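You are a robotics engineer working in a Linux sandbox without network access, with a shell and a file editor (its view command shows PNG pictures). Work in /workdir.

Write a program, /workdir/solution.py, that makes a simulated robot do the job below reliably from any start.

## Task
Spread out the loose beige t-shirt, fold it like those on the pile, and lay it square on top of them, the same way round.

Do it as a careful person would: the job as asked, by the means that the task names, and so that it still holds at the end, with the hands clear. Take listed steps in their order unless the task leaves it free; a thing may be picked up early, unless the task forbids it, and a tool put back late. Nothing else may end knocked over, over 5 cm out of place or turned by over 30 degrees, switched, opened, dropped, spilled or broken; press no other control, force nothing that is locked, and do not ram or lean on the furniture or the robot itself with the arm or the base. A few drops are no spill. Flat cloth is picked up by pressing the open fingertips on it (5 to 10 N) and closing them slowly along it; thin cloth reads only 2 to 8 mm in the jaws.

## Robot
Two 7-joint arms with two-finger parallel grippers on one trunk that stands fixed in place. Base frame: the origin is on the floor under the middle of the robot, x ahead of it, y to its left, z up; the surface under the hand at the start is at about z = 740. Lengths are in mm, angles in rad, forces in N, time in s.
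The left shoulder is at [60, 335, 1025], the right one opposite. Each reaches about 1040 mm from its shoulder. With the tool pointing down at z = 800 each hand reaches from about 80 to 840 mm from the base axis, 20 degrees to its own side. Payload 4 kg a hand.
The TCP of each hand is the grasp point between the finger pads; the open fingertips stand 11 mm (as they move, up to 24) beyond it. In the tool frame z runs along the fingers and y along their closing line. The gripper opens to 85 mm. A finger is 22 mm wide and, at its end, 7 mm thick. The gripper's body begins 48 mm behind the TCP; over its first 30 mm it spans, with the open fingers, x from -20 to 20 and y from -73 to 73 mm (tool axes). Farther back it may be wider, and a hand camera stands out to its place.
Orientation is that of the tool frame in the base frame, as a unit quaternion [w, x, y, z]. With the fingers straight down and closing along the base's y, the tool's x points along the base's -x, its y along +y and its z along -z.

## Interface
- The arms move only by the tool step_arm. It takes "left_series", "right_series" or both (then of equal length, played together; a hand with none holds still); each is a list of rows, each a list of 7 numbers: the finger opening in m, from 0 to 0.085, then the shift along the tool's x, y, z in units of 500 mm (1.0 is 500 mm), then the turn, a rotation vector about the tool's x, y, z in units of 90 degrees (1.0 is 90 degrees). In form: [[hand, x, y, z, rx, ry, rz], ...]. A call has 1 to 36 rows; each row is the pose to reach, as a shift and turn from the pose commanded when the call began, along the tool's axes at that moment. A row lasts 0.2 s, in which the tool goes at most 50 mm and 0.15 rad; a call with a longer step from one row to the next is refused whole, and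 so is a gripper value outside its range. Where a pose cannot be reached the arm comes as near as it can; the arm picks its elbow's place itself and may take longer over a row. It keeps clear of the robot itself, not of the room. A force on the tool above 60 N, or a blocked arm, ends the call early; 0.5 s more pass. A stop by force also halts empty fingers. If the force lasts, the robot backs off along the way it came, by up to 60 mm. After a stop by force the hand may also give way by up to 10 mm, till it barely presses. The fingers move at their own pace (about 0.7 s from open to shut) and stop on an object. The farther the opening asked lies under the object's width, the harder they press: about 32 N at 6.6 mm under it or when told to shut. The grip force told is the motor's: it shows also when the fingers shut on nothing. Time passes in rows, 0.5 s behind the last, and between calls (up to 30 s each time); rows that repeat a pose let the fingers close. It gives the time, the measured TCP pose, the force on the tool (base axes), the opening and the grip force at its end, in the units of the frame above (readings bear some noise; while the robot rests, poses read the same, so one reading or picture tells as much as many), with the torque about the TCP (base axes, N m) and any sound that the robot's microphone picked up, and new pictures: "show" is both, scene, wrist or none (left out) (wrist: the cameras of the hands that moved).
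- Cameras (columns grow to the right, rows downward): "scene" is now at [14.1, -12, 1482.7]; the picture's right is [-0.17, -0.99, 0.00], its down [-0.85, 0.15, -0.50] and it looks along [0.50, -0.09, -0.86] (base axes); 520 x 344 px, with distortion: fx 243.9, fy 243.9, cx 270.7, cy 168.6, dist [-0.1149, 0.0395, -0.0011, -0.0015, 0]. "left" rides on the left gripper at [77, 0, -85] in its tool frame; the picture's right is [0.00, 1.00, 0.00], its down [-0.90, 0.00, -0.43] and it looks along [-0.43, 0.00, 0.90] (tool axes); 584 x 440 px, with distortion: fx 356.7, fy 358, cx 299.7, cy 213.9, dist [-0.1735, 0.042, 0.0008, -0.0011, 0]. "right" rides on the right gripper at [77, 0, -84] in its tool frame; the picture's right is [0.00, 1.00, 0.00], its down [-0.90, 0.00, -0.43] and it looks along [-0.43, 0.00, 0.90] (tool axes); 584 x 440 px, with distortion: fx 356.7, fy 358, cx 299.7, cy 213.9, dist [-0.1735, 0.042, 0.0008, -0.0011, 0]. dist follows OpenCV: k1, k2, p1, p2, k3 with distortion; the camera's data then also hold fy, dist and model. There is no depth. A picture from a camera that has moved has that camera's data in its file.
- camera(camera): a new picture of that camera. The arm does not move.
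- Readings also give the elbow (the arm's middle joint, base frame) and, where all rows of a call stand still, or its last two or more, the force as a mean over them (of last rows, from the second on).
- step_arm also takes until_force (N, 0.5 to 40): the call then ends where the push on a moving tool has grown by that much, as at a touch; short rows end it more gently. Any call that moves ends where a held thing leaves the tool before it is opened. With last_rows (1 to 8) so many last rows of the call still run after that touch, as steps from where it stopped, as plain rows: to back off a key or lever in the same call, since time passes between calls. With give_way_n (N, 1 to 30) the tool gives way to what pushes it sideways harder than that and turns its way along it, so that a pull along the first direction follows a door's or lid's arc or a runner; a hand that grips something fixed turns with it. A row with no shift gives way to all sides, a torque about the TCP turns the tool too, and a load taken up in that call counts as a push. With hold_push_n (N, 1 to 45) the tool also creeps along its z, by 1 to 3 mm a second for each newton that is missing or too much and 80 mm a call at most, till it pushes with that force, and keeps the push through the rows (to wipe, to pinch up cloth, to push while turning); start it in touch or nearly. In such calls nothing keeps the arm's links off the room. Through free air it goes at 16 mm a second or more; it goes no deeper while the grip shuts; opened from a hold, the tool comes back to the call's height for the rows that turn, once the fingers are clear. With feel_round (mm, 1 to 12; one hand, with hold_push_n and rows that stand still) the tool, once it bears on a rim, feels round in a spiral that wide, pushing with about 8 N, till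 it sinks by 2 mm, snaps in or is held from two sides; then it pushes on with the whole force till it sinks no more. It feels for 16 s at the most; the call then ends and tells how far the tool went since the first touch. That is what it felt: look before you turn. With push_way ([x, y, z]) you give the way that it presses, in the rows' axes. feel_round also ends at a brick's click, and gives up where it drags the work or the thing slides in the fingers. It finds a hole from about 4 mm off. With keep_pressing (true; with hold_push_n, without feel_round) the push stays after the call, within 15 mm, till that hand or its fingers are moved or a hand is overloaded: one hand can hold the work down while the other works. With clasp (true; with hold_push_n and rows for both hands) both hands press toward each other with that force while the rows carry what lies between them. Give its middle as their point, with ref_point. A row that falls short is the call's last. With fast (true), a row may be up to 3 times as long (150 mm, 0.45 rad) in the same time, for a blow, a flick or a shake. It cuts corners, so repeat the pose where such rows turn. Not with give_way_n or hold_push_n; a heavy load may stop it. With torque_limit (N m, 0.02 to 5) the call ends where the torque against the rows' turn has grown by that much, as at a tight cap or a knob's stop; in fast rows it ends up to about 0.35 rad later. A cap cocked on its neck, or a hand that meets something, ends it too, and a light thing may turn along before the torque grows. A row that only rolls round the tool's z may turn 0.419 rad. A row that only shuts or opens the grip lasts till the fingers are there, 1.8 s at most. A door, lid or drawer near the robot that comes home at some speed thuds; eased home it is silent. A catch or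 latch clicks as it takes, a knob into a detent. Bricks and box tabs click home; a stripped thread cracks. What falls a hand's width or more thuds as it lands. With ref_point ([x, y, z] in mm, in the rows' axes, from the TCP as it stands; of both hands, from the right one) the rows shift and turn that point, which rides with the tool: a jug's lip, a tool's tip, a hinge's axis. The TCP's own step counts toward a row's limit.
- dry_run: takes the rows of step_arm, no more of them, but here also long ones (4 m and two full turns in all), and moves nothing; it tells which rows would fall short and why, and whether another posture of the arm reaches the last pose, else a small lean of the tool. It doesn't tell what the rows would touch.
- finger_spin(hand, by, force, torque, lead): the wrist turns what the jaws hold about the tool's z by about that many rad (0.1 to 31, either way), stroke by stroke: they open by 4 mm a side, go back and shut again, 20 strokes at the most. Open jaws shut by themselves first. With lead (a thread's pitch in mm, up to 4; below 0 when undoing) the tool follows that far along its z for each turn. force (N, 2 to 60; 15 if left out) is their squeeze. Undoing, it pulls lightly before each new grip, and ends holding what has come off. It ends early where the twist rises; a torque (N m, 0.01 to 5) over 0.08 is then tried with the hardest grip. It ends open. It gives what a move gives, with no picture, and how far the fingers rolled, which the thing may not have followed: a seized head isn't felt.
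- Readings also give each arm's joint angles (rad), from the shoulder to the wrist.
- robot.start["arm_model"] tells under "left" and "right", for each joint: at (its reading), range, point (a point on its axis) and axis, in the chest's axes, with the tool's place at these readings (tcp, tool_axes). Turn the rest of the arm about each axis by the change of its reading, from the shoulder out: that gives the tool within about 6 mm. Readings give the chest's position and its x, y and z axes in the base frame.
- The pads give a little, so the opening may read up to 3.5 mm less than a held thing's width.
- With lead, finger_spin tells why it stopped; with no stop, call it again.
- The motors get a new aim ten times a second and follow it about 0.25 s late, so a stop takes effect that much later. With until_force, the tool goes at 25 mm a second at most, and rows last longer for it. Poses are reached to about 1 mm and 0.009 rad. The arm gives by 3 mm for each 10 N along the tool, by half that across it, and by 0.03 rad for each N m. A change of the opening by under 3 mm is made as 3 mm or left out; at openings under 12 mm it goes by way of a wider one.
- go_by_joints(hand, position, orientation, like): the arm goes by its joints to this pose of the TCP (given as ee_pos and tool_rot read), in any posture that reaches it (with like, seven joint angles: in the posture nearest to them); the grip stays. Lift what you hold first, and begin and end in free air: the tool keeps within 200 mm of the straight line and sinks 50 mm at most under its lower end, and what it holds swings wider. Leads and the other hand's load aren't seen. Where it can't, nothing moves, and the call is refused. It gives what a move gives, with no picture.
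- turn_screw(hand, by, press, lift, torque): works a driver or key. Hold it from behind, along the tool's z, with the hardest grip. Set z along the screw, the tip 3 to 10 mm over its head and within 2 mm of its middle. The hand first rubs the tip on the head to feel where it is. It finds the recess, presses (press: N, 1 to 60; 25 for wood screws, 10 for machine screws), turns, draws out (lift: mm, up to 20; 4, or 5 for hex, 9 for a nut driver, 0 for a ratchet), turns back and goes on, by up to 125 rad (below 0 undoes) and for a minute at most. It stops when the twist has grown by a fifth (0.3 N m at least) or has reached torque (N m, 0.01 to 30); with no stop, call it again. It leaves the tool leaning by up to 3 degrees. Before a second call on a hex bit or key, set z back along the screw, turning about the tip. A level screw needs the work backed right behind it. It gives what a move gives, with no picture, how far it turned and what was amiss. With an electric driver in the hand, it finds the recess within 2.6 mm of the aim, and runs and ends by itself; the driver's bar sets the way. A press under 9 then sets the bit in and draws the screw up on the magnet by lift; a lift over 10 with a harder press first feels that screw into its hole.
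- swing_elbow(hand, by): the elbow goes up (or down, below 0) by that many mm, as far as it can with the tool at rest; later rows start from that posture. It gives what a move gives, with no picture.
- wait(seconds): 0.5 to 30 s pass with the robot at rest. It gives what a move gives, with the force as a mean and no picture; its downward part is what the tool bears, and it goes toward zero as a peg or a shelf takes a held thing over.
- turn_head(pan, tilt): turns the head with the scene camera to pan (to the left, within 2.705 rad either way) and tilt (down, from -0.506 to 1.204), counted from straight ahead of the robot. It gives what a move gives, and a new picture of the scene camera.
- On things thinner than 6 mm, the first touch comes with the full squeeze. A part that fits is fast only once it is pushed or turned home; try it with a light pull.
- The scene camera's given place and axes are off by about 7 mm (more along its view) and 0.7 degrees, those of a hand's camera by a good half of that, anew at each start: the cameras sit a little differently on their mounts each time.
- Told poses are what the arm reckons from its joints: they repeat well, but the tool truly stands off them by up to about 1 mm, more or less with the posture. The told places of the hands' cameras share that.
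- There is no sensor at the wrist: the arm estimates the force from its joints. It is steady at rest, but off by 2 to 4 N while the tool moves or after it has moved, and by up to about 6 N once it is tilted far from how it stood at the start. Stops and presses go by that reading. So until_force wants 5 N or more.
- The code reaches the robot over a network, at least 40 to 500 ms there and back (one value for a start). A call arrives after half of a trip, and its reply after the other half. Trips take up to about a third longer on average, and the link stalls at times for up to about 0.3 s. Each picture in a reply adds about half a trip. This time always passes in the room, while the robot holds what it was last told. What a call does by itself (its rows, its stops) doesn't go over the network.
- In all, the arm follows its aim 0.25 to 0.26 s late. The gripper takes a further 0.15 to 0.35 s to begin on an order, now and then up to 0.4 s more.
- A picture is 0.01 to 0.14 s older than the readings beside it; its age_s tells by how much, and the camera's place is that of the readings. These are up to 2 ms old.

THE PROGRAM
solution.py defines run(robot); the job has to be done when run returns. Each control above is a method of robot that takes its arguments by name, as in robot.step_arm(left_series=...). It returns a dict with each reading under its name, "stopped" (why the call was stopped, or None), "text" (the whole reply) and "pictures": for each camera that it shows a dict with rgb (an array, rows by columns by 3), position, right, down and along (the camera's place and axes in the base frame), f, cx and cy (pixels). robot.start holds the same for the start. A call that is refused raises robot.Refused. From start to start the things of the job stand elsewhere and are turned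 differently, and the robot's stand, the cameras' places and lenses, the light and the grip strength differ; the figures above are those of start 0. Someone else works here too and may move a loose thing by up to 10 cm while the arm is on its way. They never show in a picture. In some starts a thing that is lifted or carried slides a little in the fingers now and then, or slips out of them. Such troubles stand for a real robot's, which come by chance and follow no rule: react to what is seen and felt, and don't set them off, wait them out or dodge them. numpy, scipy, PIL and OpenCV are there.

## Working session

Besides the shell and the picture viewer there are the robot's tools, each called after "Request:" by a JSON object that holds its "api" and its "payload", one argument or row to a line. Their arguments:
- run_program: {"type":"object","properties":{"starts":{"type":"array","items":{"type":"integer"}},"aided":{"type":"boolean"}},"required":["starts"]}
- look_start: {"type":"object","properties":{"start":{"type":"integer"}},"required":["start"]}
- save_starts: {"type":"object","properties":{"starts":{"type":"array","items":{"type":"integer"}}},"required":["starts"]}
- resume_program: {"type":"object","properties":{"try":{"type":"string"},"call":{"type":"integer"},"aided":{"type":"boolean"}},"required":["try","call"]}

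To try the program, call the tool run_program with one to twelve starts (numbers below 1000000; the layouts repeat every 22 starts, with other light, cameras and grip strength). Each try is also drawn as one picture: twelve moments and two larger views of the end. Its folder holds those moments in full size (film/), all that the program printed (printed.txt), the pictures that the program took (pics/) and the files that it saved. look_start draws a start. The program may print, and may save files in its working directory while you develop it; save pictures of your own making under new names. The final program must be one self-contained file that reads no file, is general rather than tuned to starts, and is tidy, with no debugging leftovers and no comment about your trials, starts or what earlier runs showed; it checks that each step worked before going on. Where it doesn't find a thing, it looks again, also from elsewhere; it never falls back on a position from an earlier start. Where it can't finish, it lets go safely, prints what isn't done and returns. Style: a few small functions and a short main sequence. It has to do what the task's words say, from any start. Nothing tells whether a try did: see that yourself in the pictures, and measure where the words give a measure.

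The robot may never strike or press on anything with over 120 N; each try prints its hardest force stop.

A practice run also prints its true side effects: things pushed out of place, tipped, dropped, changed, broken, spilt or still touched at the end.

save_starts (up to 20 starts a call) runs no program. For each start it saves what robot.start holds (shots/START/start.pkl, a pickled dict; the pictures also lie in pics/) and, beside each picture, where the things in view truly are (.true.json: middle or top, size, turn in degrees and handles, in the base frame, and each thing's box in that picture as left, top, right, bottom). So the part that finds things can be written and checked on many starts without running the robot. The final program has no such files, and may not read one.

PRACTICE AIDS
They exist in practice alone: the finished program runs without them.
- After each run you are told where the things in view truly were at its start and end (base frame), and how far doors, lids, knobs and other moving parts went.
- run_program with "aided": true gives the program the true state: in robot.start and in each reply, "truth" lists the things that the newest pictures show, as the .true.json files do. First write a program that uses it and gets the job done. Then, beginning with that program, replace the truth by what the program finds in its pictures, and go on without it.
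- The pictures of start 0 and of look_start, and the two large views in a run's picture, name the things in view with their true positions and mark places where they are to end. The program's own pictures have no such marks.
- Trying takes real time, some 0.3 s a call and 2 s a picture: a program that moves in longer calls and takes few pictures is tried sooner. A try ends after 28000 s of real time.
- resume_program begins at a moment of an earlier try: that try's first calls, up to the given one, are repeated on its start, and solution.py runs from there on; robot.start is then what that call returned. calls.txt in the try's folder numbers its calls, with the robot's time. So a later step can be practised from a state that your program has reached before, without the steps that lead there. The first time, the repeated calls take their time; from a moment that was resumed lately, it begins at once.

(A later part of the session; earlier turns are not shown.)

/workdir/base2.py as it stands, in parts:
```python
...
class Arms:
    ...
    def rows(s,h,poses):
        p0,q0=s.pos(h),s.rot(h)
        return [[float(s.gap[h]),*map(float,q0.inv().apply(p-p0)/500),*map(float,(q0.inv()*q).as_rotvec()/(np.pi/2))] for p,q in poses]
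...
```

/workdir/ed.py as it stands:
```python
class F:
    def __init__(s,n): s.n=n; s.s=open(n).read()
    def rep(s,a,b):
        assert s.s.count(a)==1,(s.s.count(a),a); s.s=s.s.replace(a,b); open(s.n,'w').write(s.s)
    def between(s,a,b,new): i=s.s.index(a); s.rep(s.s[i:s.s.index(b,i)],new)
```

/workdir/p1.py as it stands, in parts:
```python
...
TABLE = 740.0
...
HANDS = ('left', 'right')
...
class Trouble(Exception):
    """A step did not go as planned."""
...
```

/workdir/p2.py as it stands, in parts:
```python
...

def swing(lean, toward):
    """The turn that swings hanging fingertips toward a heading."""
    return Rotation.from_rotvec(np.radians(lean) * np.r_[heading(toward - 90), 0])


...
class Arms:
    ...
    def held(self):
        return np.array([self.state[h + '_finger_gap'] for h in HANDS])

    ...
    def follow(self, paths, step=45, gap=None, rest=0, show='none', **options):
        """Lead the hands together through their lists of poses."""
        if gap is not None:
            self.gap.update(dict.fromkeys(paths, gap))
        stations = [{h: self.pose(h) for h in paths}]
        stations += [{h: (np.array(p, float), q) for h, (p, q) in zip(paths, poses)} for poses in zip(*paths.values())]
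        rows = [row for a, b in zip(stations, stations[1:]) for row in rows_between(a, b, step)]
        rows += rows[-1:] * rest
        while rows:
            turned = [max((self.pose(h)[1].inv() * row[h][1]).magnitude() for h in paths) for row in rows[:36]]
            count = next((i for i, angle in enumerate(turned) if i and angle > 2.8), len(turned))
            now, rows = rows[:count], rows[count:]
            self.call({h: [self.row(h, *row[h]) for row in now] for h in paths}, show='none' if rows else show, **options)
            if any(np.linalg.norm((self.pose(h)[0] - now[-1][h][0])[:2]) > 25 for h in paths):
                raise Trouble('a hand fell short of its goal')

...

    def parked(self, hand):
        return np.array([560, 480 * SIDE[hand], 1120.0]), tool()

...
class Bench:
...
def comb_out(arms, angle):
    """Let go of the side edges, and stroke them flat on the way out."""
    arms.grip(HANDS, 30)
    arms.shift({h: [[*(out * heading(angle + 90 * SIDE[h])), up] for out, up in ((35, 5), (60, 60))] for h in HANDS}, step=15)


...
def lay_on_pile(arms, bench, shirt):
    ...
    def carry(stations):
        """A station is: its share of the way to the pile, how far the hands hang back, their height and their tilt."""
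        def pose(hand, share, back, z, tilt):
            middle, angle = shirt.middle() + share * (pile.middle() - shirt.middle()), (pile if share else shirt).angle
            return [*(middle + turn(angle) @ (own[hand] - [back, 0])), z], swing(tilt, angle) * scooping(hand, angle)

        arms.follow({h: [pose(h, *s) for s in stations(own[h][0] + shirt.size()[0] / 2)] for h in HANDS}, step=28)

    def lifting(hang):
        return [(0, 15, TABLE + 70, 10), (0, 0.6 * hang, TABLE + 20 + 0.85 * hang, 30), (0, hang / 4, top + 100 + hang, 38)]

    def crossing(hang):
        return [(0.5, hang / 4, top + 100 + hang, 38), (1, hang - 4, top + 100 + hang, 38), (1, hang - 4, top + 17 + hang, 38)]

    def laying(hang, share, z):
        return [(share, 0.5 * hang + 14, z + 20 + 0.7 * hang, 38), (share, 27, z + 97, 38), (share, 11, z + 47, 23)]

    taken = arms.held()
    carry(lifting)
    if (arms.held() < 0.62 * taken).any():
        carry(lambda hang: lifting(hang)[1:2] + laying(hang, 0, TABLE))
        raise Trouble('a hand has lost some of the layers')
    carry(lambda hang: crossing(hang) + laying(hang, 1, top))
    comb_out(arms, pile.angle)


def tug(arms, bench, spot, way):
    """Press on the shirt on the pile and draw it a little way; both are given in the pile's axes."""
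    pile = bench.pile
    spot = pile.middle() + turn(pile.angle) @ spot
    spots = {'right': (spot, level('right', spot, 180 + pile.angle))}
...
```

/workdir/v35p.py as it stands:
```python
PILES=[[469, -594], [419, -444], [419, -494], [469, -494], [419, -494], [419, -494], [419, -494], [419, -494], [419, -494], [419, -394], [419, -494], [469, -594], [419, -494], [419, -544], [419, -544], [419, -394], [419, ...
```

Request:
{"api": "run_program", "payload": {
  "starts": [242,243,244,245,246,247,249,250,251,253,255,257]
}}

```text
start 242: the program ran to its end; ended at 410 s after 95 calls; force stops 0; side effects: none; picture: runs/054_start242/film.png
truly, at the start (base frame, mm): beige t-shirt middle [467.0, -50.0, 745.0], its own corners (two of the hem, then the upper outer ends) [[486.0, 284.0, 748.0], [712.0, -157.0, 742.0], [431.0, -213.0, 752.0], [531.0, 272.0, 741.0]], the middle of its top edge [656.0, -93.0, 742.0], 54% lying open; folded beige t-shirt middle [469.0, -594.0, 769.0], turned -89.0 degrees; folded beige t-shirt middle [486.0, -589.0, 749.0], turned -91.0 degrees
truly, at the end (base frame, mm): beige t-shirt middle [467.0, -50.0, 745.0], its own corners (two of the hem, then the upper outer ends) [[486.0, 284.0, 748.0], [712.0, -157.0, 742.0], [431.0, -213.0, 752.0], [531.0, 272.0, 741.0]], the middle of its top edge [656.0, -93.0, 742.0], 54% lying open; folded beige t-shirt middle [469.0, -594.0, 769.0], turned -89.0 degrees; folded beige t-shirt middle [486.0, -589.0, 749.0], turned -91.0 degrees

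start 243: the program ran to its end; ended at 385 s after 93 calls; force stops 0; side effects: none; picture: runs/054_start243/film.png
truly, at the start (base frame, mm): beige t-shirt middle [452.0, 79.0, 745.0], its own corners (two of the hem, then the upper outer ends) [[456.0, 414.0, 748.0], [702.0, -18.0, 742.0], [423.0, -85.0, 752.0], [502.0, 403.0, 741.0]], the middle of its top edge [643.0, 45.0, 742.0], 54% lying open; folded beige t-shirt middle [419.0, -444.0, 769.0], turned -89.0 degrees; folded beige t-shirt middle [436.0, -439.0, 749.0], turned -91.0 degrees
truly, at the end (base frame, mm): beige t-shirt middle [452.0, 79.0, 745.0], its own corners (two of the hem, then the upper outer ends) [[456.0, 414.0, 748.0], [702.0, -18.0, 742.0], [423.0, -85.0, 752.0], [502.0, 403.0, 741.0]], the middle of its top edge [643.0, 45.0, 742.0], 54% lying open; folded beige t-shirt middle [419.0, -444.0, 769.0], turned -89.0 degrees; folded beige t-shirt middle [436.0, -439.0, 749.0], turned -91.0 degrees

start 244: the program ran to its end; ended at 397 s after 94 calls; force stops 0; side effects: none; picture: runs/054_start244/film.png
truly, at the start (base frame, mm): beige t-shirt middle [466.0, 31.0, 745.0], its own corners (two of the hem, then the upper outer ends) [[445.0, 365.0, 748.0], [722.0, -46.0, 742.0], [449.0, -135.0, 752.0], [491.0, 358.0, 741.0]], the middle of its top edge [658.0, 11.0, 742.0], 54% lying open; folded beige t-shirt middle [419.0, -494.0, 769.0], turned -89.0 degrees; folded beige t-shirt middle [436.0, -489.0, 749.0], turned -91.0 degrees
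truly, at the end (base frame, mm): beige t-shirt middle [466.0, 31.0, 745.0], its own corners (two of the hem, then the upper outer ends) [[445.0, 365.0, 748.0], [722.0, -46.0, 742.0], [449.0, -135.0, 752.0], [491.0, 358.0, 741.0]], the middle of its top edge [658.0, 11.0, 742.0], 54% lying open; folded beige t-shirt middle [419.0, -494.0, 769.0], turned -89.0 degrees; folded beige t-shirt middle [436.0, -489.0, 749.0], turned -91.0 degrees

start 245: the program ran to its end; ended at 385 s after 92 calls; force stops 0; side effects: none; picture: runs/054_start245/film.png
truly, at the start (base frame, mm): beige t-shirt middle [502.0, 20.0, 745.0], its own corners (two of the hem, then the upper outer ends) [[522.0, 354.0, 748.0], [747.0, -88.0, 742.0], [465.0, -143.0, 752.0], [567.0, 341.0, 741.0]], the middle of its top edge [691.0, -23.0, 742.0], 54% lying open; folded beige t-shirt middle [469.0, -494.0, 769.0], turned -89.0 degrees; folded beige t-shirt middle [486.0, -489.0, 749.0], turned -91.0 degrees
truly, at the end (base frame, mm): beige t-shirt middle [502.0, 20.0, 745.0], its own corners (two of the hem, then the upper outer ends) [[522.0, 354.0, 748.0], [747.0, -88.0, 742.0], [465.0, -143.0, 752.0], [567.0, 341.0, 741.0]], the middle of its top edge [691.0, -23.0, 742.0], 54% lying open; folded beige t-shirt middle [469.0, -494.0, 769.0], turned -89.0 degrees; folded beige t-shirt middle [486.0, -489.0, 749.0], turned -91.0 degrees

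start 246: the program ran to its end; ended at 366 s after 93 calls; force stops 0; side effects: none; picture: runs/054_start246/film.png
truly, at the start (base frame, mm): beige t-shirt middle [511.0, 1.0, 745.0], its own corners (two of the hem, then the upper outer ends) [[524.0, 335.0, 748.0], [759.0, -102.0, 742.0], [478.0, -163.0, 752.0], [570.0, 324.0, 741.0]], the middle of its top edge [701.0, -38.0, 742.0], 54% lying open; blue laundry tote middle [695.0, 550.0, 782.0], turned 0.0 degrees; folded beige t-shirt middle [419.0, -494.0, 769.0], turned -89.0 degrees; folded beige t-shirt middle [436.0, -489.0, 749.0], turned -91.0 degrees
truly, at the end (base frame, mm): beige t-shirt middle [511.0, 1.0, 745.0], its own corners (two of the hem, then the upper outer ends) [[524.0, 335.0, 748.0], [759.0, -102.0, 742.0], [478.0, -163.0, 752.0], [570.0, 324.0, 741.0]], the middle of its top edge [701.0, -38.0, 742.0], 54% lying open; folded beige t-shirt middle [419.0, -494.0, 769.0], turned -89.0 degrees; folded beige t-shirt middle [436.0, -489.0, 749.0], turned -91.0 degrees

start 247: the program ran to its end; ended at 394 s after 96 calls; force stops 0; side effects: none; picture: runs/054_start247/film.png
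truly, at the start (base frame, mm): beige t-shirt middle [422.0, 51.0, 745.0], its own corners (two of the hem, then the upper outer ends) [[431.0, 385.0, 748.0], [670.0, -50.0, 742.0], [390.0, -113.0, 752.0], [476.0, 374.0, 741.0]], the middle of its top edge [612.0, 13.0, 742.0], 54% lying open; folded beige t-shirt middle [419.0, -494.0, 769.0], turned -89.0 degrees; folded beige t-shirt middle [436.0, -489.0, 749.0], turned -91.0 degrees
truly, at the end (base frame, mm): beige t-shirt middle [422.0, 51.0, 745.0], its own corners (two of the hem, then the upper outer ends) [[431.0, 385.0, 748.0], [670.0, -50.0, 742.0], [390.0, -113.0, 752.0], [476.0, 374.0, 741.0]], the middle of its top edge [612.0, 13.0, 742.0], 54% lying open; folded beige t-shirt middle [419.0, -494.0, 769.0], turned -89.0 degrees; folded beige t-shirt middle [436.0, -489.0, 749.0], turned -91.0 degrees

start 249: the program ran to its end; ended at 347 s after 93 calls; force stops 0; side effects: none; picture: runs/054_start249/film.png
truly, at the start (base frame, mm): beige t-shirt middle [485.0, 54.0, 745.0], its own corners (two of the hem, then the upper outer ends) [[532.0, 385.0, 748.0], [721.0, -74.0, 742.0], [436.0, -106.0, 752.0], [576.0, 369.0, 741.0]], the middle of its top edge [670.0, -5.0, 742.0], 54% lying open
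truly, at the end (base frame, mm): beige t-shirt middle [485.0, 54.0, 745.0], its own corners (two of the hem, then the upper outer ends) [[532.0, 385.0, 748.0], [721.0, -74.0, 742.0], [436.0, -106.0, 752.0], [576.0, 369.0, 741.0]], the middle of its top edge [670.0, -5.0, 742.0], 54% lying open; folded beige t-shirt middle [419.0, -494.0, 769.0], turned -89.0 degrees; folded beige t-shirt middle [436.0, -489.0, 749.0], turned -91.0 degrees

start 250: the program ran to its end; ended at 355 s after 92 calls; force stops 0; side effects: none; picture: runs/054_start250/film.png
truly, at the start (base frame, mm): beige t-shirt middle [439.0, 9.0, 745.0], its own corners (two of the hem, then the upper outer ends) [[472.0, 342.0, 748.0], [680.0, -109.0, 742.0], [396.0, -153.0, 752.0], [517.0, 327.0, 741.0]], the middle of its top edge [626.0, -42.0, 742.0], 54% lying open; blue laundry tote middle [695.0, 550.0, 782.0], turned 0.0 degrees; folded beige t-shirt middle [419.0, -494.0, 769.0], turned -89.0 degrees; folded beige t-shirt middle [436.0, -489.0, 749.0], turned -91.0 degrees
truly, at the end (base frame, mm): beige t-shirt middle [439.0, 9.0, 745.0], its own corners (two of the hem, then the upper outer ends) [[472.0, 342.0, 748.0], [680.0, -109.0, 742.0], [396.0, -153.0, 752.0], [517.0, 327.0, 741.0]], the middle of its top edge [626.0, -42.0, 742.0], 54% lying open; folded beige t-shirt middle [419.0, -494.0, 769.0], turned -89.0 degrees; folded beige t-shirt middle [436.0, -489.0, 749.0], turned -91.0 degrees

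start 251: the program ran to its end; ended at 351 s after 94 calls; force stops 0; side effects: none; picture: runs/054_start251/film.png
truly, at the start (base frame, mm): beige t-shirt middle [461.0, 156.0, 745.0], its own corners (two of the hem, then the upper outer ends) [[478.0, 490.0, 748.0], [707.0, 50.0, 742.0], [426.0, -7.0, 752.0], [523.0, 478.0, 741.0]], the middle of its top edge [650.0, 114.0, 742.0], 54% lying open; folded beige t-shirt middle [419.0, -394.0, 769.0], turned -89.0 degrees; folded beige t-shirt middle [436.0, -389.0, 749.0], turned -91.0 degrees; blue laundry tote middle [695.0, 650.0, 782.0], turned 0.0 degrees
truly, at the end (base frame, mm): beige t-shirt middle [461.0, 156.0, 745.0], its own corners (two of the hem, then the upper outer ends) [[478.0, 490.0, 748.0], [707.0, 50.0, 742.0], [426.0, -7.0, 752.0], [523.0, 478.0, 741.0]], the middle of its top edge [650.0, 114.0, 742.0], 54% lying open; folded beige t-shirt middle [419.0, -394.0, 769.0], turned -89.0 degrees; folded beige t-shirt middle [436.0, -389.0, 749.0], turned -91.0 degrees

start 253: the program ran to its end; ended at 364 s after 92 calls; force stops 0; side effects: none; picture: runs/054_start253/film.png
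truly, at the start (base frame, mm): beige t-shirt middle [466.0, -101.0, 745.0], its own corners (two of the hem, then the upper outer ends) [[487.0, 233.0, 748.0], [711.0, -210.0, 742.0], [429.0, -264.0, 752.0], [532.0, 220.0, 741.0]], the middle of its top edge [655.0, -145.0, 742.0], 54% lying open; folded beige t-shirt middle [469.0, -594.0, 769.0], turned -89.0 degrees; folded beige t-shirt middle [486.0, -589.0, 749.0], turned -91.0 degrees
truly, at the end (base frame, mm): beige t-shirt middle [466.0, -101.0, 745.0], its own corners (two of the hem, then the upper outer ends) [[487.0, 233.0, 748.0], [711.0, -210.0, 742.0], [429.0, -264.0, 752.0], [532.0, 220.0, 741.0]], the middle of its top edge [655.0, -145.0, 742.0], 54% lying open; folded beige t-shirt middle [469.0, -594.0, 769.0], turned -89.0 degrees; folded beige t-shirt middle [486.0, -589.0, 749.0], turned -91.0 degrees

start 255: the program ran to its end; ended at 358 s after 92 calls; force stops 0; side effects: none; picture: runs/054_start255/film.png
truly, at the start (base frame, mm): beige t-shirt middle [508.0, -30.0, 745.0], its own corners (two of the hem, then the upper outer ends) [[510.0, 305.0, 748.0], [758.0, -125.0, 742.0], [480.0, -194.0, 752.0], [556.0, 295.0, 741.0]], the middle of its top edge [699.0, -63.0, 742.0], 54% lying open; folded beige t-shirt middle [419.0, -544.0, 769.0], turned -89.0 degrees; folded beige t-shirt middle [436.0, -539.0, 749.0], turned -91.0 degrees
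truly, at the end (base frame, mm): beige t-shirt middle [508.0, -30.0, 745.0], its own corners (two of the hem, then the upper outer ends) [[510.0, 305.0, 748.0], [758.0, -125.0, 742.0], [480.0, -194.0, 752.0], [556.0, 295.0, 741.0]], the middle of its top edge [699.0, -63.0, 742.0], 54% lying open; folded beige t-shirt middle [419.0, -544.0, 769.0], turned -89.0 degrees; folded beige t-shirt middle [436.0, -539.0, 749.0], turned -91.0 degrees

start 257: the program ran to its end; ended at 375 s after 95 calls; force stops 0; side effects: none; picture: runs/054_start257/film.png
truly, at the start (base frame, mm): beige t-shirt middle [480.0, 132.0, 745.0], its own corners (two of the hem, then the upper outer ends) [[422.0, 461.0, 748.0], [744.0, 83.0, 742.0], [483.0, -35.0, 752.0], [469.0, 459.0, 741.0]], the middle of its top edge [674.0, 134.0, 742.0], 54% lying open; blue laundry tote middle [695.0, 650.0, 782.0], turned 0.0 degrees; folded beige t-shirt middle [419.0, -394.0, 769.0], turned -89.0 degrees; folded beige t-shirt middle [436.0, -389.0, 749.0], turned -91.0 degrees
truly, at the end (base frame, mm): beige t-shirt middle [480.0, 132.0, 745.0], its own corners (two of the hem, then the upper outer ends) [[422.0, 461.0, 748.0], [744.0, 83.0, 742.0], [483.0, -35.0, 752.0], [469.0, 459.0, 741.0]], the middle of its top edge [674.0, 134.0, 742.0], 54% lying open; folded beige t-shirt middle [419.0, -394.0, 769.0], turned -89.0 degrees; folded beige t-shirt middle [436.0, -389.0, 749.0], turned -91.0 degrees
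```

```bash
cd /workdir && cat p1.py p2.py > solution.py; for v in C E; do echo $v $(cat runs/054*/log.txt | grep -c "^$v") stuck $(cat runs/054*/log.txt | grep "^$v" | grep -c STUCK) fail $(cat runs/054*/log.txt | grep "^$v" | grep -c FAIL); cat runs/054*/log.txt | grep "^$v" | grep ' ok ' | awk '{for(i=1;i<=NF;i++) if($i=="ok") print $(i+1)}' | sort -n | uniq -c | awk '{printf "%s:%s ",$2,$1}'; echo; done; cat runs/054*/log.txt | grep -E 'FAIL|STUCK' | cut -c1-900
```

```text
C 48 stuck 3 fail 0
30:4 31:3 32:3 33:1 34:1 41:1 42:1 43:4 44:4 45:3 46:7 47:2 48:2 49:1 50:2 51:2 54:2 55:3 57:1 65:1 
E 48 stuck 0 fail 0
38:1 41:3 42:5 43:3 44:7 45:6 46:4 47:3 48:4 49:2 50:4 51:3 52:2 53:1 
C 103131 6 pile (419, -494) shirt [413, -41] 12 x 82 ok 65 [0.0 0.7 -0.3 2.0 -0.5 0.4 -0.0] [-0.4 0.9 -0.9 1.7 0.3 0.8 -0.3] lifted [2.7 0.4 2.4 2.1 -0.6 0.7 -0.1] [-1.4 0.5 -2.0 2.0 0.2 0.6 -0.2]  STUCK [[357.0, -232.0, 1130.0], [350.0, -492.0, 1130.0]] [2.0 0.6 1.3 1.5 -0.4 0.7 -0.7] [-2.1 1.0 -2.1 1.8 0.4 1.2 0.2] left hand out of reach, approached as far as the arm can: row 14 (row 14: the arm would meet the robot's body; short by 18.0 mm and 0.0 rad) swung [1.7 0.4 0.7 1.5 0.2 0.7 -1.2] [-2.3 0.2 -1.3 1.8 -0.6 1.4 1.3]
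C 105650 4 pile (469, -494) shirt [457, -33] 10 x 63 ok 55 [0.0 0.7 -0.3 1.9 -0.5 0.4 -0.0] [-0.3 0.9 -0.7 1.6 0.1 0.7 -0.1] lifted [2.6 0.3 2.3 2.1 -0.6 0.6 0.0] [-1.4 0.4 -1.8 2.0 -0.0 0.6 0.0]  STUCK [[368.0, -268.0, 1112.0], [357.0, -527.0, 1113.0]] [1.9 0.6 1.1 1.4 -0.3 0.7 -0.8] [-2.1 0.9 -1.9 1.8 0.3 1.2 0.4] left hand out of reach, approached as far as the arm can: row 16 (row 16: the arm would meet the robot's body; short by 25.0 mm and 0.0 rad) swung [1.7 0.5 0.6 1.4 0.2 0.7 -1.2] [-2.0 0.3 -1.0 1.8 -0.6 1.4 1.3]
C 118971 6 pile (419, -544) shirt [435, -45] 12 x 64 ok 55 [0.1 0.7 -0.3 2.0 -0.5 0.3 -0.1] [-0.4 0.9 -0.8 1.7 0.3 0.8 -0.2] lifted [2.6 0.4 2.3 2.1 -0.7 0.6 0.0] [-1.4 0.5 -1.9 2.0 0.2 0.6 -0.1]  STUCK [[367.0, -254.0, 1112.0], [354.0, -518.0, 1109.0]] [1.9 0.6 1.1 1.4 -0.3 0.7 -0.8] [-2.1 1.0 -2.0 1.8 0.4 1.2 0.3] left hand out of reach, approached as far as the arm can: row 15 (row 15: the arm would meet the robot's body; short by 26.0 mm and 0.0 rad) swung [1.4 0.4 0.2 1.4 0.5 0.7 -1.4] [-2.0 0.2 -1.0 1.8 -0.6 1.4 1.4]
```

```bash
cd /workdir && python - <<'E'
from ed import F
f=F('p2.py')
f.between('''    def lifting(hang):''','''    comb_out(arms, pile.angle)''','''    def lifting(hang):
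        return [(0, 15, TABLE + 70, 10), (0, 0.4 * hang, TABLE + 20 + 0.75 * hang, 24), (0, 0.1 * hang, top + 100 + hang, 38)]

    def crossing(hang):
        return [(0.5, 0.1 * hang, top + 100 + hang, 38), (1, hang - 4, top + 100 + hang, 38)]

    def laying(hang, share=1, z=top):
        return [(share, hang - 4, z + 17 + hang, 38), (share, 0.5 * hang + 14, z + 20 + 0.7 * hang, 38),
                (share, 27, z + 97, 38), (share, 11, z + 47, 23)]

    taken = arms.held()
    carry(lifting)
    if (arms.held() < 0.62 * taken).any():
        carry(lambda hang: [(0, 0.7 * hang, top + 100 + hang, 38)] + laying(hang, 0, TABLE)[1:])
        raise Trouble('a hand has lost some of the layers')
    try:
        carry(crossing)
    except FellShort:
        arms.raise_elbows()
        carry(lambda hang: crossing(hang)[1:])
    carry(laying)
''')
f.rep("raise Trouble('a hand fell short of its goal')","raise FellShort('a hand fell short of its goal')")
f.rep('''def swing(lean, toward):''','''class FellShort(Trouble):
    """An arm could not follow its rows."""


def swing(lean, toward):''')
f.rep('''    def parked(self, hand):''','''    def raise_elbows(self):
        for hand in HANDS:
            self.state = self.robot.swing_elbow(hand=hand, by=200)

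    def parked(self, hand):''')
E
cat p1.py p2.py dbg.py > solution.py; python mock.py; grep CRASH -A12 /tmp/m/log.txt; grep -c carry /tmp/m/log.txt; cat p1.py p2.py > solution.py; cp solution.py final_055.py; diff final_051.py final_055.py
```

```text
3
303a304,307
> class FellShort(Trouble):
>     """An arm could not follow its rows."""
> 
> 
399c403
<                 raise Trouble('a hand fell short of its goal')
---
>                 raise FellShort('a hand fell short of its goal')
454a459,462
>     def raise_elbows(self):
>         for hand in HANDS:
>             self.state = self.robot.swing_elbow(hand=hand, by=200)
> 
462,463c470,472
<             self.state = self.robot.go_by_joints(hand=hand, position=place.tolist(), like=ELBOW_UP,
<                                                  orientation=np.roll(attitude.as_quat(), 1).tolist())
---
>             with suppress(self.robot.Refused):
>                 self.state = self.robot.go_by_joints(hand=hand, position=place.tolist(), like=ELBOW_UP,
>                                                      orientation=np.roll(attitude.as_quat(), 1).tolist())
724,728c733,739
<     def carry(over, stations):
<         """A station is: how far short of its place over that shirt a hand is, how high, and how far it tips the collar up."""
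<         arms.follow({h: [([*(over.middle() + turn(over.angle) @ (own[h] - [back, 0])), z],
<                           swing(tip, over.angle) * scooping(h, over.angle))
<                          for back, z, tip in stations(own[h][0] + shirt.size()[0] / 2)] for h in HANDS}, step=28)
---
>     def carry(stations):
>         """A station is: its share of the way to the pile, how far the hands hang back, their height and their tilt."""
>         def pose(hand, share, back, z, tilt):
>             middle, angle = shirt.middle() + share * (pile.middle() - shirt.middle()), (pile if share else shirt).angle
>             return [*(middle + turn(angle) @ (own[hand] - [back, 0])), z], swing(tilt, angle) * scooping(hand, angle)
> 
>         arms.follow({h: [pose(h, *s) for s in stations(own[h][0] + shirt.size()[0] / 2)] for h in HANDS}, step=28)
731c742,745
<         return [(15, TABLE + 70, 10), (0.6 * hang, TABLE + 20 + 0.85 * hang, 30), (0.7 * hang, top + 100 + hang, 38)]
---
>         return [(0, 15, TABLE + 70, 10), (0, 0.4 * hang, TABLE + 20 + 0.75 * hang, 24), (0, 0.1 * hang, top + 100 + hang, 38)]
> 
>     def crossing(hang):
>         return [(0.5, 0.1 * hang, top + 100 + hang, 38), (1, hang - 4, top + 100 + hang, 38)]
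733,735c747,749
<     def laying(hang, z=top):
<         return [(hang - 4, z + 100 + hang, 38), (hang - 4, z + 17 + hang, 38),
<                 (0.5 * hang + 14, z + 20 + 0.7 * hang, 38), (27, z + 97, 38), (11, z + 47, 23)]
---
>     def laying(hang, share=1, z=top):
>         return [(share, hang - 4, z + 17 + hang, 38), (share, 0.5 * hang + 14, z + 20 + 0.7 * hang, 38),
>                 (share, 27, z + 97, 38), (share, 11, z + 47, 23)]
738c752
<     carry(shirt, lifting)
---
>     carry(lifting)
740c754
<         carry(shirt, lambda hang: laying(hang, TABLE)[2:])
---
>         carry(lambda hang: [(0, 0.7 * hang, top + 100 + hang, 38)] + laying(hang, 0, TABLE)[1:])
742c756,761
<     carry(pile, laying)
---
>     try:
>         carry(crossing)
>     except FellShort:
>         arms.raise_elbows()
>         carry(lambda hang: crossing(hang)[1:])
>     carry(laying)
795a815
>     failed = []
804c824,827
<             print(f'{step.__name__}: {trouble}; looking again')
---
>             print(f'{step.__name__}: {trouble}')
>             failed.append(step)
>             if failed.count(step) == 3:
>                 break
```

Request:
{"api": "run_program", "payload": {
  "starts": [266,267,268,269,270,271,272,273,274,275,276,277]
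}}

```text
start 266: the program ran to its end; ended at 426 s after 165 calls; force stops 0; side effects: none; picture: runs/055_start266/film.png
truly, at the start (base frame, mm): beige t-shirt middle [466.0, 31.0, 745.0], its own corners (two of the hem, then the upper outer ends) [[445.0, 365.0, 748.0], [722.0, -46.0, 742.0], [449.0, -135.0, 752.0], [491.0, 358.0, 741.0]], the middle of its top edge [658.0, 11.0, 742.0], 54% lying open; folded beige t-shirt middle [419.0, -494.0, 769.0], turned -89.0 degrees; folded beige t-shirt middle [436.0, -489.0, 749.0], turned -91.0 degrees
truly, at the end (base frame, mm): beige t-shirt middle [411.0, -490.0, 792.0], its own corners (two of the hem, then the upper outer ends) [[528.0, -430.0, 784.0], [519.0, -516.0, 792.0], [485.0, -432.0, 802.0], [490.0, -541.0, 794.0]], the middle of its top edge [592.0, -494.0, 781.0], 28% lying open; folded beige t-shirt middle [419.0, -494.0, 769.0], turned -89.0 degrees; blue laundry tote middle [695.0, 550.0, 782.0], turned 0.0 degrees; folded beige t-shirt middle [436.0, -489.0, 749.0], turned -91.0 degrees

start 267: the program ran to its end; ended at 394 s after 158 calls; force stops 0; side effects: none; picture: runs/055_start267/film.png
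truly, at the start (base frame, mm): beige t-shirt middle [502.0, 20.0, 745.0], its own corners (two of the hem, then the upper outer ends) [[522.0, 354.0, 748.0], [747.0, -88.0, 742.0], [465.0, -143.0, 752.0], [567.0, 342.0, 741.0]], the middle of its top edge [691.0, -23.0, 742.0], 54% lying open; folded beige t-shirt middle [469.0, -494.0, 769.0], turned -89.0 degrees
truly, at the end (base frame, mm): beige t-shirt middle [453.0, -494.0, 792.0], its own corners (two of the hem, then the upper outer ends) [[581.0, -438.0, 781.0], [564.0, -530.0, 787.0], [538.0, -436.0, 796.0], [508.0, -551.0, 789.0]], the middle of its top edge [634.0, -488.0, 781.0], 28% lying open; folded beige t-shirt middle [469.0, -494.0, 769.0], turned -89.0 degrees; folded beige t-shirt middle [486.0, -489.0, 749.0], turned -91.0 degrees; blue laundry tote middle [745.0, 550.0, 782.0], turned 0.0 degrees

start 268: the program ran to its end; ended at 399 s after 165 calls; force stops 0; side effects: none; picture: runs/055_start268/film.png
truly, at the start (base frame, mm): beige t-shirt middle [511.0, 1.0, 745.0], its own corners (two of the hem, then the upper outer ends) [[524.0, 335.0, 748.0], [759.0, -102.0, 742.0], [478.0, -163.0, 752.0], [570.0, 324.0, 741.0]], the middle of its top edge [701.0, -38.0, 742.0], 54% lying open; blue laundry tote middle [695.0, 550.0, 782.0], turned 0.0 degrees; folded beige t-shirt middle [419.0, -494.0, 769.0], turned -89.0 degrees; folded beige t-shirt middle [436.0, -489.0, 749.0], turned -91.0 degrees
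truly, at the end (base frame, mm): beige t-shirt middle [401.0, -488.0, 792.0], its own corners (two of the hem, then the upper outer ends) [[522.0, -427.0, 783.0], [505.0, -513.0, 790.0], [483.0, -426.0, 796.0], [498.0, -521.0, 793.0]], the middle of its top edge [587.0, -486.0, 781.0], 29% lying open; folded beige t-shirt middle [419.0, -494.0, 769.0], turned -89.0 degrees; blue laundry tote middle [695.0, 550.0, 782.0], turned 0.0 degrees; folded beige t-shirt middle [436.0, -489.0, 749.0], turned -91.0 degrees

start 269: the program ran to its end; ended at 457 s after 158 calls; force stops 0; side effects: none; picture: runs/055_start269/film.png
truly, at the start (base frame, mm): beige t-shirt middle [422.0, 51.0, 745.0], its own corners (two of the hem, then the upper outer ends) [[431.0, 385.0, 748.0], [670.0, -50.0, 742.0], [390.0, -113.0, 752.0], [476.0, 374.0, 741.0]], the middle of its top edge [612.0, 13.0, 742.0], 54% lying open; blue laundry tote middle [695.0, 550.0, 782.0], turned 0.0 degrees
truly, at the end (base frame, mm): beige t-shirt middle [410.0, -491.0, 794.0], its own corners (two of the hem, then the upper outer ends) [[522.0, -437.0, 781.0], [534.0, -530.0, 784.0], [486.0, -424.0, 804.0], [477.0, -556.0, 792.0]], the middle of its top edge [583.0, -491.0, 781.0], 27% lying open; folded beige t-shirt middle [419.0, -494.0, 769.0], turned -89.0 degrees; blue laundry tote middle [695.0, 550.0, 782.0], turned 0.0 degrees; folded beige t-shirt middle [436.0, -489.0, 749.0], turned -91.0 degrees

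start 270: the program ran to its end; ended at 435 s after 158 calls; force stops 0; side effects: none; picture: runs/055_start270/film.png
truly, at the start (base frame, mm): beige t-shirt middle [465.0, 42.0, 745.0], its own corners (two of the hem, then the upper outer ends) [[479.0, 376.0, 748.0], [712.0, -62.0, 742.0], [432.0, -122.0, 752.0], [524.0, 364.0, 741.0]], the middle of its top edge [655.0, 2.0, 742.0], 54% lying open; folded beige t-shirt middle [419.0, -494.0, 769.0], turned -89.0 degrees; folded beige t-shirt middle [436.0, -489.0, 749.0], turned -91.0 degrees
truly, at the end (base frame, mm): beige t-shirt middle [403.0, -490.0, 792.0], its own corners (two of the hem, then the upper outer ends) [[524.0, -439.0, 781.0], [517.0, -537.0, 786.0], [478.0, -417.0, 795.0], [476.0, -531.0, 800.0]], the middle of its top edge [584.0, -491.0, 781.0], 28% lying open; folded beige t-shirt middle [418.0, -494.0, 769.0], turned -89.0 degrees; blue laundry tote middle [695.0, 550.0, 782.0], turned 0.0 degrees; folded beige t-shirt middle [436.0, -489.0, 749.0], turned -91.0 degrees

start 271: the program ran to its end; ended at 407 s after 158 calls; force stops 0; side effects: none; picture: runs/055_start271/film.png
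truly, at the start (base frame, mm): beige t-shirt middle [485.0, 54.0, 745.0], its own corners (two of the hem, then the upper outer ends) [[532.0, 385.0, 748.0], [721.0, -74.0, 742.0], [436.0, -106.0, 752.0], [576.0, 369.0, 741.0]], the middle of its top edge [670.0, -5.0, 742.0], 54% lying open; folded beige t-shirt middle [419.0, -494.0, 769.0], turned -89.0 degrees; folded beige t-shirt middle [436.0, -489.0, 749.0], turned -91.0 degrees; blue laundry tote middle [695.0, 550.0, 782.0], turned 0.0 degrees
truly, at the end (base frame, mm): beige t-shirt middle [410.0, -499.0, 791.0], its own corners (two of the hem, then the upper outer ends) [[524.0, -450.0, 786.0], [533.0, -555.0, 782.0], [481.0, -446.0, 799.0], [489.0, -549.0, 792.0]], the middle of its top edge [588.0, -499.0, 781.0], 29% lying open; folded beige t-shirt middle [419.0, -494.0, 769.0], turned -89.0 degrees; blue laundry tote middle [695.0, 550.0, 782.0], turned 0.0 degrees; folded beige t-shirt middle [436.0, -489.0, 749.0], turned -91.0 degrees

start 272: the program ran to its end; ended at 408 s after 158 calls; force stops 0; side effects: none; picture: runs/055_start272/film.png
truly, at the start (base frame, mm): beige t-shirt middle [439.0, 9.0, 745.0], its own corners (two of the hem, then the upper outer ends) [[472.0, 342.0, 748.0], [680.0, -109.0, 742.0], [396.0, -153.0, 752.0], [517.0, 327.0, 741.0]], the middle of its top edge [626.0, -42.0, 742.0], 54% lying open; folded beige t-shirt middle [419.0, -494.0, 769.0], turned -89.0 degrees; folded beige t-shirt middle [436.0, -489.0, 749.0], turned -91.0 degrees
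truly, at the end (base frame, mm): beige t-shirt middle [403.0, -485.0, 792.0], its own corners (two of the hem, then the upper outer ends) [[548.0, -406.0, 784.0], [530.0, -557.0, 782.0], [486.0, -447.0, 805.0], [476.0, -526.0, 799.0]], the middle of its top edge [582.0, -493.0, 781.0], 28% lying open; folded beige t-shirt middle [418.0, -494.0, 769.0], turned -89.0 degrees; blue laundry tote middle [695.0, 550.0, 782.0], turned 0.0 degrees; folded beige t-shirt middle [436.0, -489.0, 749.0], turned -91.0 degrees

start 273: the program ran to its end; ended at 459 s after 165 calls; force stops 0; side effects: none; picture: runs/055_start273/film.png
truly, at the start (base frame, mm): beige t-shirt middle [461.0, 156.0, 745.0], its own corners (two of the hem, then the upper outer ends) [[478.0, 490.0, 748.0], [707.0, 50.0, 742.0], [426.0, -7.0, 752.0], [523.0, 478.0, 741.0]], the middle of its top edge [650.0, 114.0, 742.0], 54% lying open; folded beige t-shirt middle [419.0, -394.0, 769.0], turned -89.0 degrees; folded beige t-shirt middle [436.0, -389.0, 749.0], turned -91.0 degrees
truly, at the end (base frame, mm): beige t-shirt middle [399.0, -386.0, 792.0], its own corners (two of the hem, then the upper outer ends) [[514.0, -318.0, 784.0], [497.0, -452.0, 784.0], [498.0, -371.0, 788.0], [482.0, -408.0, 802.0]], the middle of its top edge [583.0, -364.0, 781.0], 30% lying open; folded beige t-shirt middle [419.0, -394.0, 769.0], turned -89.0 degrees; folded beige t-shirt middle [436.0, -389.0, 749.0], turned -91.0 degrees; blue laundry tote middle [695.0, 650.0, 782.0], turned 0.0 degrees

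start 274: the program ran to its end; ended at 388 s after 158 calls; force stops 0; side effects: none; picture: runs/055_start274/film.png
truly, at the start (base frame, mm): beige t-shirt middle [464.0, 48.0, 745.0], its own corners (two of the hem, then the upper outer ends) [[535.0, 375.0, 748.0], [689.0, -97.0, 742.0], [402.0, -107.0, 752.0], [578.0, 356.0, 741.0]], the middle of its top edge [644.0, -24.0, 742.0], 54% lying open; folded beige t-shirt middle [419.0, -494.0, 769.0], turned -89.0 degrees; folded beige t-shirt middle [436.0, -489.0, 749.0], turned -91.0 degrees; blue laundry tote middle [695.0, 550.0, 782.0], turned 0.0 degrees
truly, at the end (base frame, mm): beige t-shirt middle [410.0, -494.0, 791.0], its own corners (two of the hem, then the upper outer ends) [[525.0, -415.0, 782.0], [514.0, -520.0, 792.0], [493.0, -430.0, 801.0], [484.0, -543.0, 792.0]], the middle of its top edge [587.0, -488.0, 781.0], 29% lying open; folded beige t-shirt middle [419.0, -494.0, 769.0], turned -89.0 degrees; blue laundry tote middle [695.0, 550.0, 782.0], turned 0.0 degrees; folded beige t-shirt middle [436.0, -489.0, 749.0], turned -91.0 degrees

start 275: the program ran to its end; ended at 418 s after 165 calls; force stops 0; side effects: none; picture: runs/055_start275/film.png
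truly, at the start (base frame, mm): beige t-shirt middle [466.0, -101.0, 745.0], its own corners (two of the hem, then the upper outer ends) [[487.0, 233.0, 748.0], [711.0, -210.0, 742.0], [429.0, -264.0, 752.0], [532.0, 220.0, 741.0]], the middle of its top edge [655.0, -145.0, 742.0], 54% lying open; folded beige t-shirt middle [469.0, -594.0, 769.0], turned -89.0 degrees; folded beige t-shirt middle [486.0, -589.0, 749.0], turned -91.0 degrees; blue laundry tote middle [745.0, 450.0, 782.0], turned 0.0 degrees
truly, at the end (base frame, mm): beige t-shirt middle [459.0, -595.0, 792.0], its own corners (two of the hem, then the upper outer ends) [[585.0, -528.0, 784.0], [575.0, -636.0, 783.0], [534.0, -529.0, 795.0], [524.0, -642.0, 791.0]], the middle of its top edge [640.0, -589.0, 781.0], 29% lying open; folded beige t-shirt middle [469.0, -594.0, 769.0], turned -89.0 degrees; folded beige t-shirt middle [486.0, -589.0, 749.0], turned -91.0 degrees; blue laundry tote middle [745.0, 450.0, 782.0], turned 0.0 degrees

start 276: the program ran to its end; ended at 374 s after 158 calls; force stops 0; side effects: none; picture: runs/055_start276/film.png
truly, at the start (base frame, mm): beige t-shirt middle [475.0, 16.0, 745.0], its own corners (two of the hem, then the upper outer ends) [[498.0, 350.0, 748.0], [719.0, -95.0, 742.0], [436.0, -146.0, 752.0], [543.0, 337.0, 741.0]], the middle of its top edge [663.0, -29.0, 742.0], 54% lying open
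truly, at the end (base frame, mm): beige t-shirt middle [412.0, -498.0, 792.0], its own corners (two of the hem, then the upper outer ends) [[524.0, -417.0, 785.0], [530.0, -539.0, 791.0], [491.0, -437.0, 795.0], [488.0, -546.0, 800.0]], the middle of its top edge [588.0, -506.0, 781.0], 29% lying open; folded beige t-shirt middle [419.0, -494.0, 769.0], turned -89.0 degrees; blue laundry tote middle [695.0, 550.0, 782.0], turned 0.0 degrees; folded beige t-shirt middle [436.0, -489.0, 749.0], turned -91.0 degrees

start 277: the program ran to its end; ended at 464 s after 165 calls; force stops 0; side effects: none; picture: runs/055_start277/film.png
truly, at the start (base frame, mm): beige t-shirt middle [508.0, -30.0, 745.0], its own corners (two of the hem, then the upper outer ends) [[510.0, 305.0, 748.0], [758.0, -125.0, 742.0], [480.0, -194.0, 752.0], [556.0, 295.0, 741.0]], the middle of its top edge [699.0, -63.0, 742.0], 54% lying open; folded beige t-shirt middle [419.0, -544.0, 769.0], turned -89.0 degrees; folded beige t-shirt middle [436.0, -539.0, 749.0], turned -91.0 degrees
truly, at the end (base frame, mm): beige t-shirt middle [402.0, -542.0, 792.0], its own corners (two of the hem, then the upper outer ends) [[522.0, -459.0, 784.0], [510.0, -593.0, 790.0], [475.0, -482.0, 790.0], [464.0, -602.0, 789.0]], the middle of its top edge [589.0, -542.0, 781.0], 29% lying open; blue laundry tote middle [695.0, 500.0, 782.0], turned 0.0 degrees; folded beige t-shirt middle [419.0, -544.0, 769.0], turned -89.0 degrees; folded beige t-shirt middle [436.0, -539.0, 749.0], turned -91.0 degrees
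```

```bash
cd /workdir && cat runs/055*/printed.txt; python v42.py 55
```

```text
266 near  nan (max   -7) peak    6 neck    8 | left   -1 right  -11 | max l    9 r   -8 | size  371  287  table  382  283
267 near  nan (max    3) peak   -4 neck   -2 | left   -2 right   -3 | max l    2 r    3 | size  372  291  table  374  284
268 near  nan (max   -1) peak    2 neck    2 | left    2 right  -11 | max l    7 r   -5 | size  373  288  table  373  285
269 near  nan (max   -7) peak   -2 neck   -2 | left   -3 right  -15 | max l    8 r   -5 | size  363  289  table  365  284
270 near  nan (max    3) peak    2 neck   -0 | left    0 right  -11 | max l    6 r   -6 | size  377  286  table  377  284
271 near  nan (max   -5) peak    4 neck    4 | left   -5 right   -4 | max l    1 r    3 | size  371  290  table  377  286
272 near  nan (max   -5) peak   -4 neck   -4 | left    5 right  -13 | max l    6 r   -7 | size  363  286  table  363  273
273 near  nan (max    1) peak    2 neck    0 | left    7 right   -5 | max l   10 r    5 | size  375  301  table  369  286
274 near  nan (max   -5) peak    0 neck    2 | left    3 right   -4 | max l   12 r   -1 | size  367  297  table  377  290
275 near  nan (max   -5) peak    6 neck    8 | left    1 right   -3 | max l    7 r    3 | size  373  296  table  371  284
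276 near  -13 (max  -11) peak    2 neck    2 | left   -1 right   -5 | max l    7 r    6 | size  363  298  table  368  285
277 near  nan (max   -3) peak    6 neck    4 | left    1 right  -12 | max l    8 r   -4 | size  375  290  table  375  287
median [ nan  -5.   2.   2.   1.  -8.   7.  -2. 371. 290. 373. 285.]
numpy/_core/fromnumeric.py:3860: RuntimeWarning: Mean of empty slice.
  return _methods._mean(a, axis=axis, dtype=dtype,
numpy/_core/_methods.py:144: RuntimeWarning: invalid value encountered in scalar divide
  ret = ret.dtype.type(ret / rcount)
numpy/_core/fromnumeric.py:3860: RuntimeWarning: Mean of empty slice.
  return _methods._mean(a, axis=axis, dtype=dtype,
numpy/_core/_methods.py:144: RuntimeWarning: invalid value encountered in scalar divide
  ret = ret.dtype.type(ret / rcount)
```

View /workdir/pics/s.png

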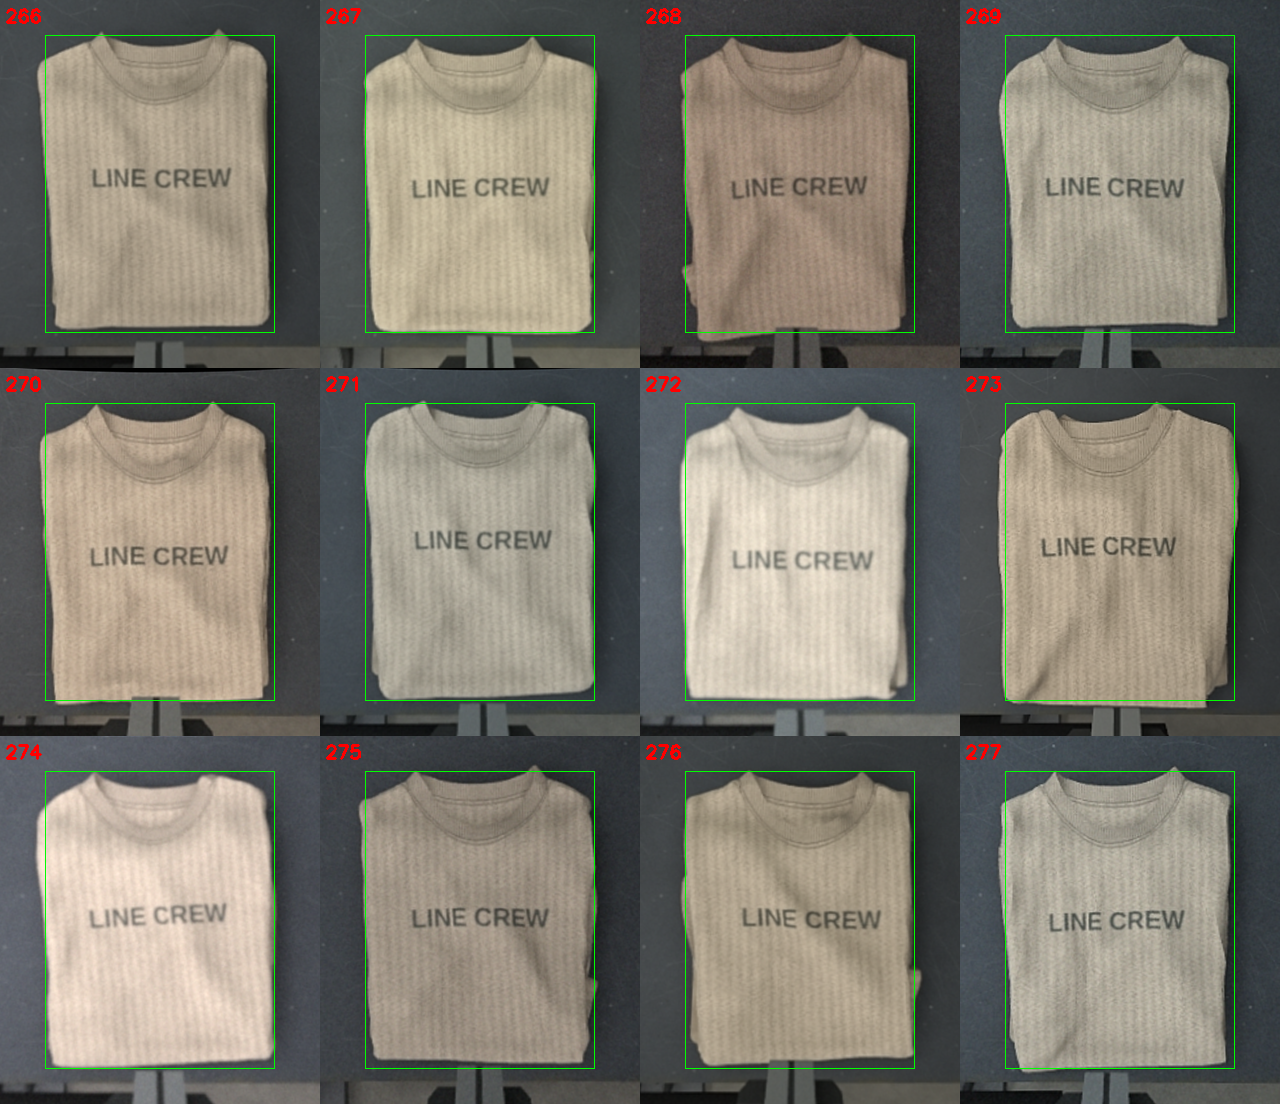

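View /workdir/runs/055_start273/film.png

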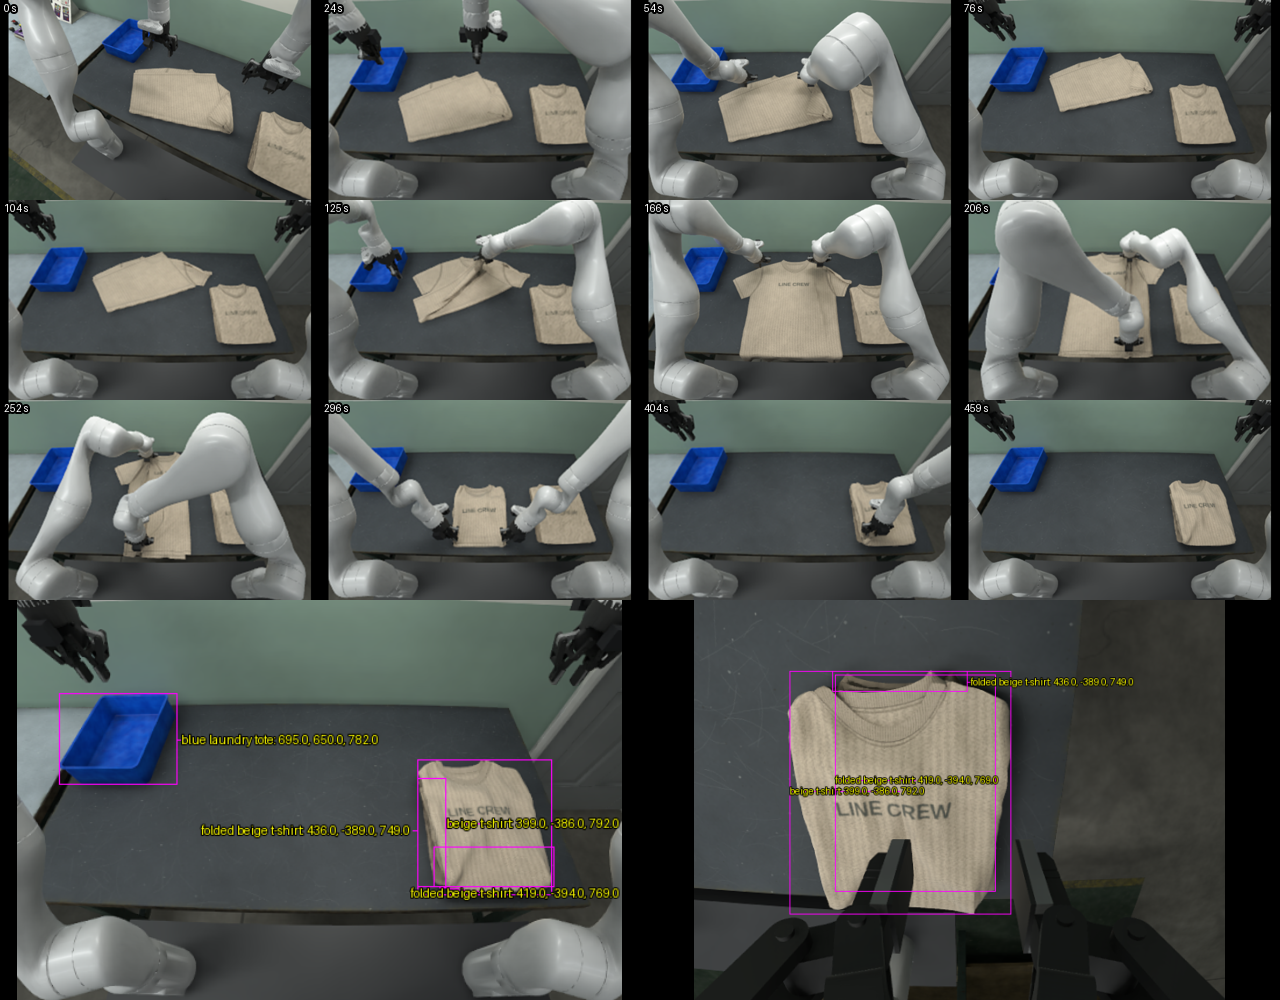

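```bash
cd /workdir && cat v47.py; ls runs/055_start273/pics | tr '\n' ' '
```

```text
import sys,glob,cv2,numpy as np,rp,p1 as P
from lib import save,ortho
from v35p import PILES
r=glob.glob(f'runs/{int(sys.argv[1]):03d}_start{sys.argv[2]}')[0]; E=rp.errors(r,P); c=PILES[int(sys.argv[2])%22]; ims=[]
for n in rp.names(r):
    if int(n[:3])<70 or n.endswith('left'): continue
    p=P.remounted(rp.pic(r,n),E[n.split('_')[1]])
    if n.endswith('scene'): im=ortho(p,746,(120,960,c[1]+495-420,c[1]+495+420),3.3)[0]
    else: q=p['position'][:2]-[30,0]; im=ortho(p,p['position'][2]-590,(q[0]-230,q[0]+230,q[1]-230,q[1]+230),1.8)[0]
    im=np.ascontiguousarray(cv2.resize(im,(256,256))); cv2.putText(im,n,(5,20),0,.6,(255,0,0),2); ims.append(im)
while len(ims)%5: ims.append(ims[0]*0)
save('pics/s.png',np.vstack([np.hstack(ims[i:i+5]) for i in range(0,len(ims),5)]))
000_left.json 000_left.png 000_right.json 000_right.png 000_scene.json 000_scene.png 005_scene.json 005_scene.png 006_left.json 006_left.png 006_right.json 006_right.png 007_left.json 007_left.png 007_right.json 007_right.png 009_left.json 009_left.png 009_right.json 009_right.png 015_scene.json 015_scene.png 016_scene.json 016_scene.png 017_right.json 017_right.png 018_right.json 018_right.png 022_scene.json 022_scene.png 023_scene.json 023_scene.png 035_scene.json 035_scene.png 036_scene.json 036_scene.png 048_scene.json 048_scene.png 049_scene.json 049_scene.png 057_left.json 057_left.png 075_scene.json 075_scene.png 076_scene.json 076_scene.png 086_scene.json 086_scene.png 088_scene.json 088_scene.png 102_scene.json 102_scene.png 104_scene.json 104_scene.png 118_scene.json 118_scene.png 119_scene.json 119_scene.png 133_scene.json 133_scene.png 134_right.json 134_right.png 135_right.json 135_right.png 136_scene.json 136_scene.png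 153_right.json 153_right.png 161_right.json 161_right.png 188_right.json 188_right.png 190_right.json 190_right.png 
```

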